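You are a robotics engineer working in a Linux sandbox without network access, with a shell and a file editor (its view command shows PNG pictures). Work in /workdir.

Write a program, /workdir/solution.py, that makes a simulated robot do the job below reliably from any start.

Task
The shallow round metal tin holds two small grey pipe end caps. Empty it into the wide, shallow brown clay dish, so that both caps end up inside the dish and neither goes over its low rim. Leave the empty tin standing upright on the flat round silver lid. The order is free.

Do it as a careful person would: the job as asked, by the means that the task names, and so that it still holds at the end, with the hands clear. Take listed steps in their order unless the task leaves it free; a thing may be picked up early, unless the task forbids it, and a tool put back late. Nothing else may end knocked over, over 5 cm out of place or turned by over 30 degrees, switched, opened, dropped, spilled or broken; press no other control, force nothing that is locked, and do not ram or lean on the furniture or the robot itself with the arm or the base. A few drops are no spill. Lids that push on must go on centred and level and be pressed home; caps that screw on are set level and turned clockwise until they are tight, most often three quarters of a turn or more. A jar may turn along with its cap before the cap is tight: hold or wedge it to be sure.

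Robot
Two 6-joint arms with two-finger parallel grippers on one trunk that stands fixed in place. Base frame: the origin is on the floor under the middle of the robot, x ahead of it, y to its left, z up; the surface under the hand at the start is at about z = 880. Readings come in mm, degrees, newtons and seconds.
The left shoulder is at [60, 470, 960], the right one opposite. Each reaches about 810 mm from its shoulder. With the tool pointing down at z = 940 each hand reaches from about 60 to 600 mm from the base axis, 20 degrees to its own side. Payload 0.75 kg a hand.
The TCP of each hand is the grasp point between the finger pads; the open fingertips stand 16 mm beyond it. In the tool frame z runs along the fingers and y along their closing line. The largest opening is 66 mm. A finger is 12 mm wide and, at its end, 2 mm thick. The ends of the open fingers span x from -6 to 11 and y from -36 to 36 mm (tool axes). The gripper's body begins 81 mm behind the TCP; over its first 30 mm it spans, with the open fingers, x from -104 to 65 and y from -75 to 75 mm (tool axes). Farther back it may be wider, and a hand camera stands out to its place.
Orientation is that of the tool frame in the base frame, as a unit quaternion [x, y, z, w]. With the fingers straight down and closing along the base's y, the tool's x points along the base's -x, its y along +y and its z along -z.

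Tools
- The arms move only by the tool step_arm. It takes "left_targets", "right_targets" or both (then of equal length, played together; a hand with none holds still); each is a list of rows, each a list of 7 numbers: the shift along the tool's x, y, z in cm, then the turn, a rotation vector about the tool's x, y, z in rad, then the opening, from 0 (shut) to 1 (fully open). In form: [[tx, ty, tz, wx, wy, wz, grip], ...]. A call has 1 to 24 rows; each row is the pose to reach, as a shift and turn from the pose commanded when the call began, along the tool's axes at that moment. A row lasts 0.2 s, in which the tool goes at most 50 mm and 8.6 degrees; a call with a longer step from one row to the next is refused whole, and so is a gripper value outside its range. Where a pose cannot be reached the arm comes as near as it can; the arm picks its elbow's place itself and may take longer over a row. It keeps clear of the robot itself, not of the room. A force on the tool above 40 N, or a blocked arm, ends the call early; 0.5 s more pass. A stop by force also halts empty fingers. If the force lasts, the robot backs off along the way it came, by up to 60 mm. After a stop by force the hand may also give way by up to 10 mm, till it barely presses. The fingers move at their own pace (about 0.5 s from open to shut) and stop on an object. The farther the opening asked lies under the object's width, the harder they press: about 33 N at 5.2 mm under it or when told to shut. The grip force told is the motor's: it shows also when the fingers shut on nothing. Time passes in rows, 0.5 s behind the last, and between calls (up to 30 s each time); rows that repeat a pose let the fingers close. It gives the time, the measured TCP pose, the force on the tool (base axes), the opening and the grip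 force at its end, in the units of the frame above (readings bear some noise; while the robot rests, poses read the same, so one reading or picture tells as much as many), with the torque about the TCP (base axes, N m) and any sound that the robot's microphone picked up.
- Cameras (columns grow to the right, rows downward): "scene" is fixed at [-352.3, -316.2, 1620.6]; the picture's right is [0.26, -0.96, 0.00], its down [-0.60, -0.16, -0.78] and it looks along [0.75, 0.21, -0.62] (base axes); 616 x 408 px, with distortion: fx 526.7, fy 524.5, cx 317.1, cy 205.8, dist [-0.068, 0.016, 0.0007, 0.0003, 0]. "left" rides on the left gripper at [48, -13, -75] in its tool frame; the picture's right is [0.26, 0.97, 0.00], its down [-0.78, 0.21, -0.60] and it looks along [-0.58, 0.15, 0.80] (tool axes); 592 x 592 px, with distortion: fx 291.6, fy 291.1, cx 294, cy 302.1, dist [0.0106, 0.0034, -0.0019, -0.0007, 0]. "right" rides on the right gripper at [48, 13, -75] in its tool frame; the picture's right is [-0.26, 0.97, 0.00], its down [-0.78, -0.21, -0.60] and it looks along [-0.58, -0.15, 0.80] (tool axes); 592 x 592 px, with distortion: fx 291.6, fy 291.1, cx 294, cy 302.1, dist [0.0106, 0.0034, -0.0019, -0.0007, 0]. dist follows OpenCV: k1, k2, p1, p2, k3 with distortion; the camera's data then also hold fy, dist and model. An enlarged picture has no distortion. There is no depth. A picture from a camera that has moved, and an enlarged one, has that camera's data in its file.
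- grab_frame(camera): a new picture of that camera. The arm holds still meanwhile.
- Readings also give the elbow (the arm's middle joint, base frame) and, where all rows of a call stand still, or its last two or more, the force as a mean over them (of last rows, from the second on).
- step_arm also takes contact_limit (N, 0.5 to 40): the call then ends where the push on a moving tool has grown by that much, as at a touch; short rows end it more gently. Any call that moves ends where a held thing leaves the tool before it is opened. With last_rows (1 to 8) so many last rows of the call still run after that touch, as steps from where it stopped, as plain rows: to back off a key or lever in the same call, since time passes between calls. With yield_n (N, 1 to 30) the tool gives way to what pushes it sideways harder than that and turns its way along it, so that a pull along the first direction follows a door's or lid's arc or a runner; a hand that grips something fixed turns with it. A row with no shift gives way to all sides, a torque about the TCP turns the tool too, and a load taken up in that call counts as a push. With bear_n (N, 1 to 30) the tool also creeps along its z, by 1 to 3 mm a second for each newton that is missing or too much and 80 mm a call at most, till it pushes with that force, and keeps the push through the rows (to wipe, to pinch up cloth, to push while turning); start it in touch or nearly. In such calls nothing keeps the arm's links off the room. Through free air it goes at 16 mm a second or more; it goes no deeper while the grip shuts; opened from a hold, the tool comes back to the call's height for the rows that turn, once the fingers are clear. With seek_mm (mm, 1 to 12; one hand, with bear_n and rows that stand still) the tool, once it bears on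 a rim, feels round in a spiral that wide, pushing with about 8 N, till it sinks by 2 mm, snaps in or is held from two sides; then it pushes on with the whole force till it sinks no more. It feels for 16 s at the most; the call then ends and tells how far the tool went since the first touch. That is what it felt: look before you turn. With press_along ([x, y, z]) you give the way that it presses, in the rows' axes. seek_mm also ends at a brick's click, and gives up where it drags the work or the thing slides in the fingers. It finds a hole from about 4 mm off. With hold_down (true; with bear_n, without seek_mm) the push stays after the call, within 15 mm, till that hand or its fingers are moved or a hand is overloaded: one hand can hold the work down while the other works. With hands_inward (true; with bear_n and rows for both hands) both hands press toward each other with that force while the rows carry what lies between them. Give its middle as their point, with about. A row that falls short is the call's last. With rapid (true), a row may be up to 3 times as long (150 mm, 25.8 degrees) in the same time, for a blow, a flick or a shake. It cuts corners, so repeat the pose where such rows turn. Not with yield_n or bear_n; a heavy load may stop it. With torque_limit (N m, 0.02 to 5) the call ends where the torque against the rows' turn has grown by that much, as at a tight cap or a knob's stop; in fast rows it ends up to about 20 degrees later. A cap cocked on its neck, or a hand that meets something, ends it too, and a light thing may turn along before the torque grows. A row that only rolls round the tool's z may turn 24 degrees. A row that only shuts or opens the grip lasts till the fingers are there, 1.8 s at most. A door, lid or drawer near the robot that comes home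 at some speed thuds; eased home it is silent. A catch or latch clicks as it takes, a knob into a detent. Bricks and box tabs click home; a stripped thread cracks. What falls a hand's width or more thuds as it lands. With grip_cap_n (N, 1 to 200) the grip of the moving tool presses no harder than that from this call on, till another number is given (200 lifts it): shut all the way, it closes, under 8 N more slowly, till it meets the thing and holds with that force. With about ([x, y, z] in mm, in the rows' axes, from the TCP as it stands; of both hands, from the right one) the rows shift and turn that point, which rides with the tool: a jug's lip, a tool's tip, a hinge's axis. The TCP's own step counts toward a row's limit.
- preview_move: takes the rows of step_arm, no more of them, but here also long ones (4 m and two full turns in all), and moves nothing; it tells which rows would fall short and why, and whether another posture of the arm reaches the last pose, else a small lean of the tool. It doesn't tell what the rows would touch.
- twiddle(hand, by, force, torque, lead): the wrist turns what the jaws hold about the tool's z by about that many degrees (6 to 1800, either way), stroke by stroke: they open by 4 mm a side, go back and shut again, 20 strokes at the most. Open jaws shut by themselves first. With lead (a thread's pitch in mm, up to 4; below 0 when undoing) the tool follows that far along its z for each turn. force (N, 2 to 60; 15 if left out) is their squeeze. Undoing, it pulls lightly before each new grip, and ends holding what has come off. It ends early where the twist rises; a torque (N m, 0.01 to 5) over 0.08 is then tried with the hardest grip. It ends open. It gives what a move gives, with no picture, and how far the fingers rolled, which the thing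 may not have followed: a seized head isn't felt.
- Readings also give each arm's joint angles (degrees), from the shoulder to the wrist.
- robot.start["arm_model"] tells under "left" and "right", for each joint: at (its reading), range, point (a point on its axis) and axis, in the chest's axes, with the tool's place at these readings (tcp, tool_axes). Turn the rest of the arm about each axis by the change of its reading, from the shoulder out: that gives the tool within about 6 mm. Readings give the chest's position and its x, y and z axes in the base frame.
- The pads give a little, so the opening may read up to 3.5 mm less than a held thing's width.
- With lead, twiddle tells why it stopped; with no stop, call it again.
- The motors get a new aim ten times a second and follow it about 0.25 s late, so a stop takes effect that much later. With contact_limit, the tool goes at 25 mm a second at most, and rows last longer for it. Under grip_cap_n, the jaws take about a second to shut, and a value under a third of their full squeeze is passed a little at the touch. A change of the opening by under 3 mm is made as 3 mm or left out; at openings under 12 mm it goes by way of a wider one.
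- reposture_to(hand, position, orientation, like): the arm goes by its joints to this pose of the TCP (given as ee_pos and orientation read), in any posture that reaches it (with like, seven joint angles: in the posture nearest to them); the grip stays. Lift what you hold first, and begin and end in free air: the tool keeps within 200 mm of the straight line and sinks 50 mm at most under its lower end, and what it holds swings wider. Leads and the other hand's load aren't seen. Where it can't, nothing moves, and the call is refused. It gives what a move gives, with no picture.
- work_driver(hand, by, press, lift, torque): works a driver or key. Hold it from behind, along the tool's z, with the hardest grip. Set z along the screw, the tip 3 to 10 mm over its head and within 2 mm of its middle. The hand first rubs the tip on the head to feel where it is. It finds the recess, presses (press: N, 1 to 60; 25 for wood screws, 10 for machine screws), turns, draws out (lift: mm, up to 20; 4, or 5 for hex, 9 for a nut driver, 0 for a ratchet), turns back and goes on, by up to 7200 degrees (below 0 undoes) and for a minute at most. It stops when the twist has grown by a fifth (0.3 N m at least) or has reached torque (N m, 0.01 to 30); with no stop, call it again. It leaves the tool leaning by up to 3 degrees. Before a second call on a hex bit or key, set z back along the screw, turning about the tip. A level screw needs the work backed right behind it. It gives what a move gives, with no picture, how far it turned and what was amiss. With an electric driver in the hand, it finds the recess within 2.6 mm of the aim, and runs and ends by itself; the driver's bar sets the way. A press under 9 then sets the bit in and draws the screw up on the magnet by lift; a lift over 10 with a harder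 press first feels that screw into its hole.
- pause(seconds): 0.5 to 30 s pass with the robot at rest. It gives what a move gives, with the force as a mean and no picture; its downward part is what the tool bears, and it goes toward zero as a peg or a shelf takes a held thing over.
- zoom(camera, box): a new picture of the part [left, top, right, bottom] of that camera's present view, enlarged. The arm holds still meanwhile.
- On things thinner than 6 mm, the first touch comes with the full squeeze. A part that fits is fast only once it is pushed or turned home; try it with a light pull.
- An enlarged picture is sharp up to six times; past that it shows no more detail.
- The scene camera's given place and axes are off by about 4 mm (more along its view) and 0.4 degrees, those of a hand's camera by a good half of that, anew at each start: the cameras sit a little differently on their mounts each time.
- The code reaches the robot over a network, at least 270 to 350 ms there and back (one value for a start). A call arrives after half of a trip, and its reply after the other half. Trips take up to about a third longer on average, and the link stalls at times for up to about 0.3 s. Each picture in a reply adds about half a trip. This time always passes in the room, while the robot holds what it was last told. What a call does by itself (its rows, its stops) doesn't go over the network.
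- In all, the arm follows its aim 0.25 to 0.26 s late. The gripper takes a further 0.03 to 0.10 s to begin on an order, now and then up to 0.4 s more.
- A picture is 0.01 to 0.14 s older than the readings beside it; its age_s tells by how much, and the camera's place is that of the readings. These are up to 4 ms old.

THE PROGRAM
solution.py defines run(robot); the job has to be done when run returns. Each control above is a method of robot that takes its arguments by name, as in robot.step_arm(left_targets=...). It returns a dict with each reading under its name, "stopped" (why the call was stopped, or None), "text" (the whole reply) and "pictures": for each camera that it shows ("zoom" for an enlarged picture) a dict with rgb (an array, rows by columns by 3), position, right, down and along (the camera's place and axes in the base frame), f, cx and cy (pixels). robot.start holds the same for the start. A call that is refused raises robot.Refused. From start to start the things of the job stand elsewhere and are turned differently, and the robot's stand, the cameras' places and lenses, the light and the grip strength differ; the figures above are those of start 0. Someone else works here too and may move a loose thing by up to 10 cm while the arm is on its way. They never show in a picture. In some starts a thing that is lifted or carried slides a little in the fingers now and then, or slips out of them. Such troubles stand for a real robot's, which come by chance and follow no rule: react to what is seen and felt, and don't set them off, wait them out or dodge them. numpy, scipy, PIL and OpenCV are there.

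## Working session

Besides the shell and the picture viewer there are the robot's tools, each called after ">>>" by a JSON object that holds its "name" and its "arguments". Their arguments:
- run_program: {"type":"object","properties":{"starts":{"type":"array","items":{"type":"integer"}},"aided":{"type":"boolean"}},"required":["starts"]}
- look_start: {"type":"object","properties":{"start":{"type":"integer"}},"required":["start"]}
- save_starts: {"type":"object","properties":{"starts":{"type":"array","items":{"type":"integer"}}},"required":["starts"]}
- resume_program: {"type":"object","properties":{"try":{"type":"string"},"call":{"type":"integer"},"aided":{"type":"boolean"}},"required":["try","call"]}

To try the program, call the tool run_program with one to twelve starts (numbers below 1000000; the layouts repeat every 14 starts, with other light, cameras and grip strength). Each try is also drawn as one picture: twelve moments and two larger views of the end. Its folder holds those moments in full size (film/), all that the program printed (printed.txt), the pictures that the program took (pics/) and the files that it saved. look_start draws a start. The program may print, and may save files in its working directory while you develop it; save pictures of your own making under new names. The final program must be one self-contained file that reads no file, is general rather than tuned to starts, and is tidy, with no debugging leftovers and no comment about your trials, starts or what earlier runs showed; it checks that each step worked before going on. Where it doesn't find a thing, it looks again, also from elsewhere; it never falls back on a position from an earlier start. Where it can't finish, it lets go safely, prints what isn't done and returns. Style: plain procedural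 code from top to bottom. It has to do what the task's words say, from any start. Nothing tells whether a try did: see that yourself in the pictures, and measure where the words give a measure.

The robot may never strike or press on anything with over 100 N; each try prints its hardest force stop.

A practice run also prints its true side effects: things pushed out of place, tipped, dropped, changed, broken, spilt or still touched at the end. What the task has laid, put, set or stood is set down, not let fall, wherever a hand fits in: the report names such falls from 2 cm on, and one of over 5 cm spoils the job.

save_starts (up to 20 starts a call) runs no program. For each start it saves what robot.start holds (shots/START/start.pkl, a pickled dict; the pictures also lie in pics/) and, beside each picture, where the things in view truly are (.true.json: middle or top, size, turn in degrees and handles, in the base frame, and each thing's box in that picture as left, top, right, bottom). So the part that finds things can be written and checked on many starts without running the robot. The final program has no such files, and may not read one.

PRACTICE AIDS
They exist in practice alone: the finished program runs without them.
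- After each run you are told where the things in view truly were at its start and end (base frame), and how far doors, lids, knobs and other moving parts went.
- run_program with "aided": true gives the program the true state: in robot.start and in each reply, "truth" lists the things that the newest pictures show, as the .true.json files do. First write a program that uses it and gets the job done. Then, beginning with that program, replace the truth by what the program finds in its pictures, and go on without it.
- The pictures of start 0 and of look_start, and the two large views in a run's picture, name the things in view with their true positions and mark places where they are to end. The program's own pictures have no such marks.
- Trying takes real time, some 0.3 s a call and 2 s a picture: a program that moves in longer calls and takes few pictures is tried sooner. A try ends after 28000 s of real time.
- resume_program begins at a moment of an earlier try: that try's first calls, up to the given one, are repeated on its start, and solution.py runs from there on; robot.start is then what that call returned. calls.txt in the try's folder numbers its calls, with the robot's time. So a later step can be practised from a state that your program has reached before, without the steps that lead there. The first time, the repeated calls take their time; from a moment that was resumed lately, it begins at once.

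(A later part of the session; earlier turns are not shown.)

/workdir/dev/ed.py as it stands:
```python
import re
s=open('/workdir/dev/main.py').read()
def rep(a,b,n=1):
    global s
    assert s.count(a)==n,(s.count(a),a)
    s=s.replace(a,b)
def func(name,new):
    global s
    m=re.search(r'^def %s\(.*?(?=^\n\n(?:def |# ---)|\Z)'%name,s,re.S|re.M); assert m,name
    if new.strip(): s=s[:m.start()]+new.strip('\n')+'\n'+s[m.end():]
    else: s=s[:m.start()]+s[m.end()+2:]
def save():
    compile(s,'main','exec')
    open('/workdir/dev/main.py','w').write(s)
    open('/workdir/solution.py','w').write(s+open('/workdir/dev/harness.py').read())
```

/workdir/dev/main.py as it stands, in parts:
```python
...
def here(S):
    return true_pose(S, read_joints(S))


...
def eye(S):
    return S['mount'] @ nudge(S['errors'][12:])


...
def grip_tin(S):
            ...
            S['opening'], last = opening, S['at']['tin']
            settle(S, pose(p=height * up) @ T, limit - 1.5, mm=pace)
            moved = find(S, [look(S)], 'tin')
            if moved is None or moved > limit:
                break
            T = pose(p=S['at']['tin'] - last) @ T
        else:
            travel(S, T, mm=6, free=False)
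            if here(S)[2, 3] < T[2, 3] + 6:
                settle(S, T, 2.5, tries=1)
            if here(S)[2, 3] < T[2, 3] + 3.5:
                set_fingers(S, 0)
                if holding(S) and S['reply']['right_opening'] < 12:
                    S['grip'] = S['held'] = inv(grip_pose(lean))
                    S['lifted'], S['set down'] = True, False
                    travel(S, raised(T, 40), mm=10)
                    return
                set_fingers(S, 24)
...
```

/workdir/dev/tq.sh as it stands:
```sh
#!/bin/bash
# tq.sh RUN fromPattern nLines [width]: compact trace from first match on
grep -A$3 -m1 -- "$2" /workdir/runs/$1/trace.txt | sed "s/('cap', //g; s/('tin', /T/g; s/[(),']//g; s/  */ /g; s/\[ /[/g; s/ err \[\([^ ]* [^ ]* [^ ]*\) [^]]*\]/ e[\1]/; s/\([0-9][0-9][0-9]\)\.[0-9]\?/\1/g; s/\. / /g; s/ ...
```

```bash
cd /workdir && cat > solution.py <<'E'
def run(robot):
    r = robot.grab_frame(camera='right')
    print(r['clock'], [(t['name'], t['centre'], t.get('tilt')) for t in r['truth'] if t['name'] in ('pad tin', 'pipe end cap')])
    print(robot.start['right_opening'], robot.start['right_finger_force'], robot.start['right_ft_force'])
E
sed -n 129,195p runs/035_start76/texts.txt | grep -v "^left" | cut -c1-200
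```

```text
#15 step_arm rows 2: clock: 42.4
right_ee_pos: [299.3, -235.9, 902.8]
right_orientation: [0.805, -0.574, 0.125, 0.082]
right_ft_force: [0.0, 1.7, 6.5]
right_mean force: [0.27, 2.05, 6.32]
right_torque: [-0.33, 0.3, -0.12]
right_opening: 17.9
right_finger_force: 0.2
right_joint angles: [53.0, 8.7, 0.0, 112.1, -15.6, 69.1, -49.2]
right_elbow: [123.0, -387.1, 1246.9]
right joints allow a turn about the tool's z of: [220.0, -120.0]
chest position: [0.1, -0.3, 960.2]
chest axes: [[1.0, 0.0, 0.0], [0.0, 1.0, 0.0], [0.0, 0.0, 1.0]]
#16 step_arm rows 4: clock: 44.8
right_ee_pos: [299.0, -235.8, 901.2]
right_orientation: [0.805, -0.574, 0.124, 0.083]
right_ft_force: [-3.5, -1.7, 3.0]
right_mean force: [-2.6, -2.32, 3.94]
right_torque: [0.26, -0.12, 0.02]
right_opening: 2.9
right_finger_force: 6.9
right_joint angles: [52.9, 9.0, 0.0, 112.1, -15.5, 69.1, -49.2]
right_elbow: [123.9, -386.1, 1247.0]
right joints allow a turn about the tool's z of: [220.0, -120.0]
chest position: [0.1, -0.3, 960.2]
chest axes: [[1.0, 0.0, 0.0], [0.0, 1.0, 0.0], [0.0, 0.0, 1.0]]
#17 step_arm rows 5: clock: 47.0
right_ee_pos: [298.5, -235.3, 940.2]
right_orientation: [0.803, -0.577, 0.122, 0.085]
right_ft_force: [1.1, -1.3, -9.9]
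right_torque: [0.37, -0.21, 0.09]
right_opening: 2.2
right_finger_force: 22.6
right_joint angles: [53.0, 5.7, 0.0, 108.2, -14.7, 76.1, -50.9]
right_elbow: [113.1, -399.2, 1252.9]
right joints allow a turn about the tool's z of: [220.0, -120.0]
chest position: [0.1, -0.3, 960.2]
chest axes: [[1.0, 0.0, 0.0], [0.0, 1.0, 0.0], [0.0, 0.0, 1.0]]
#18 grab_frame rows 0: taken
#19 zoom rows 0: 2.99 times; it has an f, cx and cy of its own
#20 step_arm rows 3: clock: 52.5
```

>>> {"name": "resume_program", "arguments": {"try": "035_start76", "call": 16, "aided": true}}

```text
start 76: the program crashed; ended at 46 s after 1 calls; force stops 0; side effects: pad tin is still touched; picture: runs/036_start76/film.png
truly, at the start (base frame, mm): pipe end cap middle [339.0, -200.0, 893.0], turned -92.0 degrees; clay dish middle [410.0, -360.0, 898.0], turned -90.0 degrees; pipe end cap middle [337.0, -240.0, 893.0], turned -92.0 degrees; pad tin middle [338.0, -220.0, 895.0], turned -92.0 degrees; tin lid middle [375.0, -116.0, 882.0], turned -90.0 degrees; tap spout middle [582.0, 519.0, 976.0], turned to -40.0 degrees (shut -60.0, open 60.0); forty millimetre deck screw middle [316.0, -393.0, 883.0], turned -20.0 degrees; forty millimetre deck screw middle [268.0, -411.0, 883.0], turned -60.0 degrees; motor oil can middle [405.0, -565.0, 1047.0], turned -94.0 degrees; forty millimetre deck screw middle [262.0, -135.0, 883.0], turned -72.0 degrees; forty millimetre deck screw middle [305.0, -130.0, 883.0], turned -5.0 degrees; rusty nipple middle [509.0, -254.0, 894.0], turned -102.0 degrees; tap lever middle [676.0, 422.0, 998.0], turned to -0.0 degrees (shut 0.0, open 30.0); pole clamp middle [503.0, -105.0, 1059.0], turned -90.0 degrees; coffee maker stop button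 middle [621.0, -280.0, 1112.0], slid to -0.0 (shut 0.0, open 4.0); brew button middle [623.0, -240.0, 1112.0], slid to -0.0 (shut 0.0, open 4.0)
truly, at the end (base frame, mm): pipe end cap middle [341.0, -204.0, 894.0], turned -96.0 degrees; clay dish middle [410.0, -360.0, 898.0], turned -90.0 degrees; pipe end cap middle [337.0, -244.0, 894.0], turned -98.0 degrees; pad tin middle [338.0, -223.0, 896.0], turned -95.0 degrees; tin lid middle [375.0, -116.0, 882.0], turned -90.0 degrees; forty millimetre deck screw middle [262.0, -135.0, 883.0], turned -72.0 degrees; forty millimetre deck screw middle [305.0, -130.0, 883.0], turned -5.0 degrees; duct tape middle [286.0, -57.0, 905.0], turned -90.0 degrees; rusty nipple middle [509.0, -254.0, 894.0], turned -102.0 degrees; tap spout middle [582.0, 519.0, 976.0], turned to -40.0 degrees (shut -60.0, open 60.0); old pipe middle [564.0, -238.0, 892.0], turned -89.0 degrees; corroded flat bar middle [571.0, -240.0, 912.0], turned -102.0 degrees; pole clamp middle [503.0, -105.0, 1059.0], turned -90.0 degrees; corroded pipe middle [591.0, -245.0, 891.0], turned -89.0 degrees; tap lever middle [676.0, 422.0, 998.0], turned to -0.0 degrees (shut 0.0, open 30.0); black hose middle [588.0, -396.0, 913.0]
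truly, parts that move: tap spout turns from -60 (shut) to 60 (open) degrees: -40 at the start, -40 to -40 on the way, -40 at the end; tap lever turns from 0 (shut) to 30 (open) degrees: -0 at the start, -0 to -0 on the way, -0 at the end; coffee maker stop button slides from 0 (shut) to 4 (open) mm: -0 at the start, -0 to -0 on the way, -0 at the end; brew button slides from 0 (shut) to 4 (open) mm: -0 at the start, -0 to -0 on the way, -0 at the end
Traceback (most recent call last):
  File "solution.py", line 3, in run
    print(r['clock'], [(t['name'], t['centre'], t.get('tilt')) for t in r['truth'] if t['name'] in ('pad tin', 'pipe end cap')])
          ~^^^^^^^^^
KeyError: 'clock'
```

```bash
cd /workdir && cat > /tmp/ff.py <<'E'
import re,glob,sys
for f in sorted(glob.glob('runs/02[89]_*/texts.txt')+glob.glob('runs/03[0-5]_*/texts.txt')):
    t=open(f).read()
    out=[]
    for blk in re.split(r'^#',t,flags=re.M)[1:]:
        n=int(blk.split()[0])
        o=re.search(r'right_opening: ([\d.]+)',blk); ff=re.search(r'right_finger_force: ([-\d.]+)',blk)
        if o and float(o[1])<12: out.append('%.1f/%.0f'%(float(o[1]),float(ff[1])))
    print(f.split('/')[1], ' '.join(out[:11]))
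E
python3 /tmp/ff.py
```

```text
028_start46 4.0/12 4.0/13 4.0/13 3.7/12 3.7/11 3.7/12 3.7/12 3.7/12 3.7/12 3.4/10 3.1/8
028_start66 3.0/9 3.0/9 3.0/10 2.4/8 2.4/8 2.4/8 2.4/8 2.4/8 2.4/7 2.4/7 2.4/8
028_start70 3.2/7 3.2/6 3.2/6 3.2/7 3.2/7 3.2/7 3.2/6 3.2/7 3.2/6 3.2/6 3.2/7
028_start71 3.2/10 3.2/10 3.2/10 3.2/10 3.2/10 3.2/10 3.2/10 3.2/10 3.2/10 3.2/10 3.2/10
028_start73 3.3/11 3.3/8 3.3/8 3.3/8 3.3/9 3.3/8 3.3/8 3.3/9 3.3/8 2.6/6 2.6/7
028_start74 2.8/6 2.8/6 2.8/7 2.8/6 2.8/5 2.8/6 2.8/6 2.8/5 2.8/5 2.8/6 2.8/5
029_start38 4.1/8 4.1/9 4.1/8 3.8/7 3.8/7 3.8/7 3.8/7 3.8/7 3.8/7 3.8/7 3.8/7
029_start46 3.7/13 3.7/12 3.7/12 3.7/12 3.4/11 3.4/11 3.4/11 3.4/11 3.4/11 3.4/11 3.4/11
029_start63 3.6/8 3.4/8 3.4/7 3.1/6 3.1/7 2.7/7 2.7/6 2.7/6 2.7/6 2.7/6 2.7/6
029_start66 3.0/9 3.0/9 3.0/10 2.7/9 2.7/8 2.7/8 2.7/9 2.7/9 2.7/9 2.7/8 2.7/9
029_start73 3.1/10 3.1/10 3.1/10 3.1/10 3.1/10 2.9/9 2.9/10 2.9/9 2.9/9 2.6/8 2.6/8
030_start38 4.2/8 0.0/14 2.6/8 2.6/8 2.2/8 2.3/9 2.4/9 2.4/9 2.4/8 2.4/8 2.4/8
030_start48 2.8/9 5.2/1 2.4/9 2.4/8 2.4/8 2.4/8 2.4/8 2.4/8 2.4/8 2.4/9 2.4/8
030_start63 3.2/7 3.2/7 3.2/7 3.1/6 3.1/7 3.1/6 3.1/6 2.7/7 2.7/6 2.7/6 2.7/6
030_start74 2.8/6 2.8/5 2.8/6 2.8/5 2.4/5 2.4/6 2.4/5 2.8/6 2.8/5 2.4/4 2.4/6
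031_start55 3.6/12 3.6/13 3.6/12 3.6/13 3.6/12 3.6/12 3.6/12 3.8/12 3.8/13 3.8/13 3.8/13
031_start58 2.9/9 2.9/9 2.9/10 2.6/9 2.6/9 2.6/9 2.6/9 2.6/8 2.6/8 2.6/9 2.6/8
031_start63 3.6/8 3.4/8 3.4/7 3.4/7 3.4/7 3.4/8 3.4/7 3.4/8 3.4/7 2.4/22 2.6/7
033_start76 2.7/8 2.7/8 2.7/8 2.7/7 2.6/8 2.6/7 2.6/7 2.6/7 2.6/7 2.6/7 2.6/7
033_start78 3.8/10 3.8/11 3.8/10 0.0/20 4.0/11 4.0/11 4.0/11 4.0/11 4.0/11 4.0/11 3.9/11
033_start85 4.1/8 4.1/8 4.1/8 3.1/6 3.1/5 3.1/5 3.1/5 2.4/10 2.4/9 2.4/9 2.4/10
033_start86 3.0/9 3.0/10 3.0/9 3.0/9 3.0/9 3.0/9 3.0/9 3.0/10 3.0/10 3.0/9 3.0/10
035_start46 4.0/13 3.7/12 3.7/12 3.7/12 3.7/12 3.7/11 3.7/11 3.7/12 3.7/12 3.4/11 3.4/11
035_start48 3.8/13 3.8/13 3.8/13 3.8/13 3.8/12 3.8/12 3.8/13 3.8/12 3.8/12 3.8/12 3.8/12
035_start70 3.6/8 3.6/8 3.6/8 2.8/6 2.8/6 2.8/6 2.8/6 2.8/6 2.8/5 2.6/6 2.6/5
035_start76 2.9/7 2.2/23 2.4/8 2.4/7 2.4/7 2.4/7 2.4/7 2.4/8 2.4/8 2.4/8 2.4/8
035_start85 3.7/11 3.7/10 3.7/9 3.7/10 3.7/10 3.7/10 3.7/11 3.7/10 3.7/10 3.7/10 3.7/11
035_start86 4.0/12 4.0/12 4.0/12 4.0/12 4.0/12 4.0/13 4.0/12 4.0/12 4.0/13 4.0/13 4.0/12
```

```bash
cd /workdir && cp dev/main.py solution.py; dev/tq.sh 035_start85 "stance -98" 75 120 | grep -v "look #"; echo; dev/tq.sh 035_start46 "== pour" 22 120 | grep -v "look #"; grep -h caps_in_tin -A1 runs/035_start*/trace.txt | head -30
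```

```text
 stance -98 lean 0
 move c18 t49 [510 -161 979] e[0.5 -0.4 5.7] op 50.0 Fz -9.0
 find tin 1 [553 -172 910 ] 1.59 next 0.31 moved 1 [T[560 -170 895] 0]
 move c20 t53 [510 -161 929] e[0.5 0.2 -1.7] op 18.0 Fz 3.6
 find tin 1 [553 -172 910 ] 1.62 next 0.42 moved 1 [T[560 -170 895] 0]
 move c22 t56 [512 -161 910] e[2.4 0.2 6.9] op 18.0 Fz 5.5
 move c23 t59 [511 -161 975] e[1.8 0.5 1.2] op 18.0 Fz -7.9
 stance -33 lean 15
 move c24 t63 [527 -207 974] e[-0.4 1 2.3] op 50.0 Fz 4.1
 find tin 1 [554 -172 910 ] 1.62 next 0.35 moved 0 [T[560 -170 895] 0]
 move c26 t66 [528 -209 940] e[0.6 -0.3 11.3] op 18.0 Fz 7.2
 move c27 t67 [528 -209 929] e[0.8 -1 -0.2] op 18.0 Fz 4.6
 find tin 1 [553 -171 910 ] 1.47 next 0.26 moved 1 [T[560 -170 895] 0]
 move c29 t71 [528 -209 904] e[0.8 -0.9 1.8] op 18.0 Fz 6.1
 move c30 t72 [528 -209 903] e[0.5 -0.9 1.3] op 18.0 Fz 5.6
 move c32 t77 [523 -208 933] e[-3.8 0.1 -8.7] op 3.7 Fz -9.8
== pour t 76.8
 rim [0.24 0.66] mid [551 -171 925] tilt 1.7 [T[557 -169 926] 1]
 held [2.8 0.8 -1.3 -0.9 0.2 0 ]
 find dish 2 [555 -313 917 ] 0.95 next 0.20 moved 2 [dish [560 -310 898] 0]
 move c35 t83 [524 -208 948] e[-3.7 0.5 -3] op 3.7 Fz -9.2
 move c36 t87 [581 -238 971] e[1.4 -0.8 2.5] op 3.7 Fz -7.9
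 rim [0.3 0.43] mid [600 -277 963] tilt 25.2 [T[606 -276 965] 25]
 held [2.8 0.2 -1.4 -0.1 -0.1 -0 ]
 find dish 2 [552 -308 917 ] 0.56 next 0.19 moved 6 [dish [560 -310 898] 0]
 move c39 t96 [543 -247 966] e[0.1 1.9 3.5] op 3.7 Fz 7.1
 move c40 t100 [514 -261 993] e[-1.3 0.3 1] op 3.7 Fz 6.2
 move c42 t106 [575 -239 948 ] e[-0.6 -5 -11.2] op 3.7 Fz -6.0
 move c43 t107 [574 -233 962] e[-1.9 0.9 -8.9] op 3.7 Fz -9.4
 rim [0.29 0.45] mid [593 -274 953] tilt 29.0 [T[598 -271 955] 28]
 held [3.3 0.7 -1.5 -0.1 -0 -0 ]
== stand_on_lid t 107
 stance 11 lean 15
 move c47 t118 [471 -143 984] e[1.4 0.6 6.8] op 3.7 Fz 0.1
 rim [0.24 0.62] mid [468 -99.8 975] tilt 3.3 [T[474 -97.0 976] 1]
 held [2.7 -0.9 -2.6 -1.4 -2.8 -0 ]
 find lid 2 [536 -64.5 884 ] 2.09 next 0.14 moved 1 [lid [544 -63.0 882] 0]
 stance 1 lean 12
== set_down t 118
 move c50 t125 [534 -106 960] e[1.7 2 2.5] op 3.7 Fz -7.9
 move c51 t127 [535 -106 932] e[2.6 2.2 -1] op 3.7 Fz 3.4
 rim [0.25 0.63] mid [537 -59.4 923] tilt 2.3 [T[544 -58.0 924] 2]
 held [3.2 -0.3 -0.9 -0.6 0.4 0 ]
 move c54 t132 [532 -108 921] e[0.4 0.6 2] op 3.7 Fz 1.6
 move c55 t134 [532 -108 922] e[0.4 1.1 2.7] op 3.7 Fz -3.7
 move c56 t135 [532 -108 921] e[0.1 0.3 2] op 3.7 Fz -5.4
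 move c57 t136 [533 -108 914] e[0.7 0.5 -1.2] op 3.7 Fz 6.5
 move c58 t137 [532 -109 910] e[-0.1 0.1 -2.1] op 3.7 Fz 0.7
 move c59 t139 [531 -109 907] e[-0.6 -0.5 -2.4] op 3.7 Fz 5.3
 move c60 t140 [532 -109 906] e[0.1 -0.2 -0.1] op 3.7 Fz 8.7
 move c61 t141 [533 -108 906] e[0.9 0.4 2.5] op 3.7 Fz 10.1
 move c62 t143 [533 -109 905] e[1.2 0.2 4.6] op 3.7 Fz 2.4
 move c63 t144 [534 -108 904] e[1.6 0.5 6.3] op 4.1 Fz 14.2
 move c64 t145 [534 -110 908] e[0.8 -1.5 2.9] op 4.1 Fz -7.0
 move c66 t150 [536 -109 991] e[0.3 0.2 1.7] op 25.8 Fz -10.2
== recover t 150
== take_stock t 150
== seek t 150
 stance -9 lean 37
 move c67 t152 [495 -78.3 1036] e[0.7 -1.9 1.5] op 66.0 Fz 6.1
 rim [0.86 0.67] mid [537 -63.8 897] tilt 1.0 [T[543 -62.0 899] 0]
 rim [0.85 0.67] mid [537 -63.7 897] tilt 1.0 [T[543 -62.0 899] 0]
 rim [0.81 0.52] mid [536 -63.7 900] tilt 4.6 [T[543 -62.0 899] 0]
 find_fallen_tin True
 caps_in_tin []
 find lid 1 [525 -70.6 884 ] 0.14 next 0.08 NONE [lid [544 -63.0 882] 0]

== pour t 47.4
 rim [0.22 0.58] mid [466 -173 933] tilt 4.4 [T[459 -175 936] 5]
 held [4.2 -2.1 1.3 2.9 -3.5 0.1]
 find dish 2 [465 -304 917 ] 0.15 next 0.08 NONE [dish [460 -310 898] 0]
 find dish 1 [471 -304 917 ] 0.00 next 0.00 NONE [dish [460 -310 898] 0]
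 move c22 t54 [426 -156 951] e[1 -1.2 -0.3] op 3.7 Fz -9.3
 move c23 t57 [492 -232 972] e[-1.3 1.4 1.7] op 3.7 Fz 2.0
 rim [0.23 0.17] mid [511 -272 960] tilt 28.3 [T[501 -274 963] 24]
 held [5.1 -1.2 0.5 6.1 0 -0 ]
 find dish 2 [468 -305 917 ] 0.81 next 0.22 moved 3 [dish [460 -310 898] 0]
 move c26 t65 [457 -246 967] e[-1.9 1.7 1.2] op 3.7 Fz 7.6
 move c27 t69 [430 -262 995] e[0.8 -1.9 2.6] op 3.7 Fz 3.5
 move c29 t75 [491 -231 958] e[-0.7 -0.2 -4.6] op 3.7 Fz -3.6
 move c30 t76 [493 -232 973] e[1 -0.8 -0.6] op 3.7 Fz -8.7
 rim [0.22 0.14] mid [512 -274 961] tilt 29.0 [T[502 -275 966] 23]
 held [5.2 -0.9 0.2 7.1 -1.3 0.1]
== stand_on_lid t 76.0
 stance 16 lean 15
 move c34 t88 [400 -133 984] e[1.8 -0.3 2.8] op 3.4 Fz 1.9
   caps_in_tin [[ -1.2  25.2  -8. ]
 [  0.3 -24.3  -8. ]]
--
   caps_in_tin []
   find lid 1 [442.3 -54.7 884. ] 0.16 next 0.16 NONE [('lid', [447.0, -48.0, 882.0], 0)]
--
   caps_in_tin [[  0.3  16.3  -8. ]
 [ -2.7 -24.7  -8. ]]
--
   caps_in_tin []
   find lid 1 [ 328.5 -240.1  884. ] 0.14 next 0.13 NONE [('lid', [376.0, -116.0, 882.0], 0)]
--
   caps_in_tin [[ -4.5 -24.8  -8. ]
 [ -1.3  15.2  -8. ]]
--
   caps_in_tin []
   find lid 1 [401.8 -38.3 884. ] 0.11 next 0.11 NONE [('lid', [375.0, -66.0, 882.0], 0)]
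--
   caps_in_tin [[ -7.9 -23.2  -8. ]
 [ -0.1  17.1  -8. ]]
--
   caps_in_tin []
   find lid 1 [ 355.8 -137.4  884. ] 0.14 next 0.11 NONE [('lid', [375.0, -116.0, 882.0], 0)]
--
   caps_in_tin [[ -0.9  19.   -8. ]
 [ -0.4 -23.   -8. ]]
--
   caps_in_tin []
   find lid 1 [525.  -70.6 884. ] 0.14 next 0.08 NONE [('lid', [544.0, -63.0, 882.0], 0)]
--
```

```bash
cd /workdir && cat > /tmp/e.py <<'E'
exec(open('/workdir/dev/ed.py').read())
rep("""            if here(S)[2, 3] < T[2, 3] + 6:
""","""            if here(S)[2, 3] < T[2, 3] + 10:
""")
save()
E
python3 /tmp/e.py; cp dev/main.py solution.py; cp dev/main.py dev/main_037.py
cat > /tmp/t.py <<'E'
import runpy, numpy as np
m = runpy.run_path('/workdir/solution.py')
S = {'at': {'tin': np.array([460,-170,910.])}, 'slope': np.eye(3), 'world': np.eye(4), 'arm': {'point': np.array([[60,-470,960.]])}, 'caps': np.reshape([], (-1,3))}
print(m['grip_at'](S, -60, 15)[1:])
S['caps'] = np.array([[0,20,-8.],[0,-20,-8]])
print([(s, round(m['grip_at'](S, s, 15)[1],1)) for s in range(-140,-14,10)])
E
python3 /tmp/t.py; awk 'length>120' solution.py | wc -l; python3 -m pyflakes solution.py 2>/dev/null; grep -n "open(\|truth\|pickle" solution.py
```

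```text
(np.float64(0.0), 15)
[(-140, np.float64(-2.4)), (-130, np.float64(-2.1)), (-120, np.float64(-1.8)), (-110, np.float64(-1.5)), (-100, np.float64(-1.2)), (-90, np.float64(-0.9)), (-80, np.float64(-6.0)), (-70, np.float64(-11.4)), (-60, np.float64(-15.5)), (-50, np.float64(-19.3)), (-40, np.float64(-21.6)), (-30, np.float64(-22.5)), (-20, np.float64(-21.8))]
0
```

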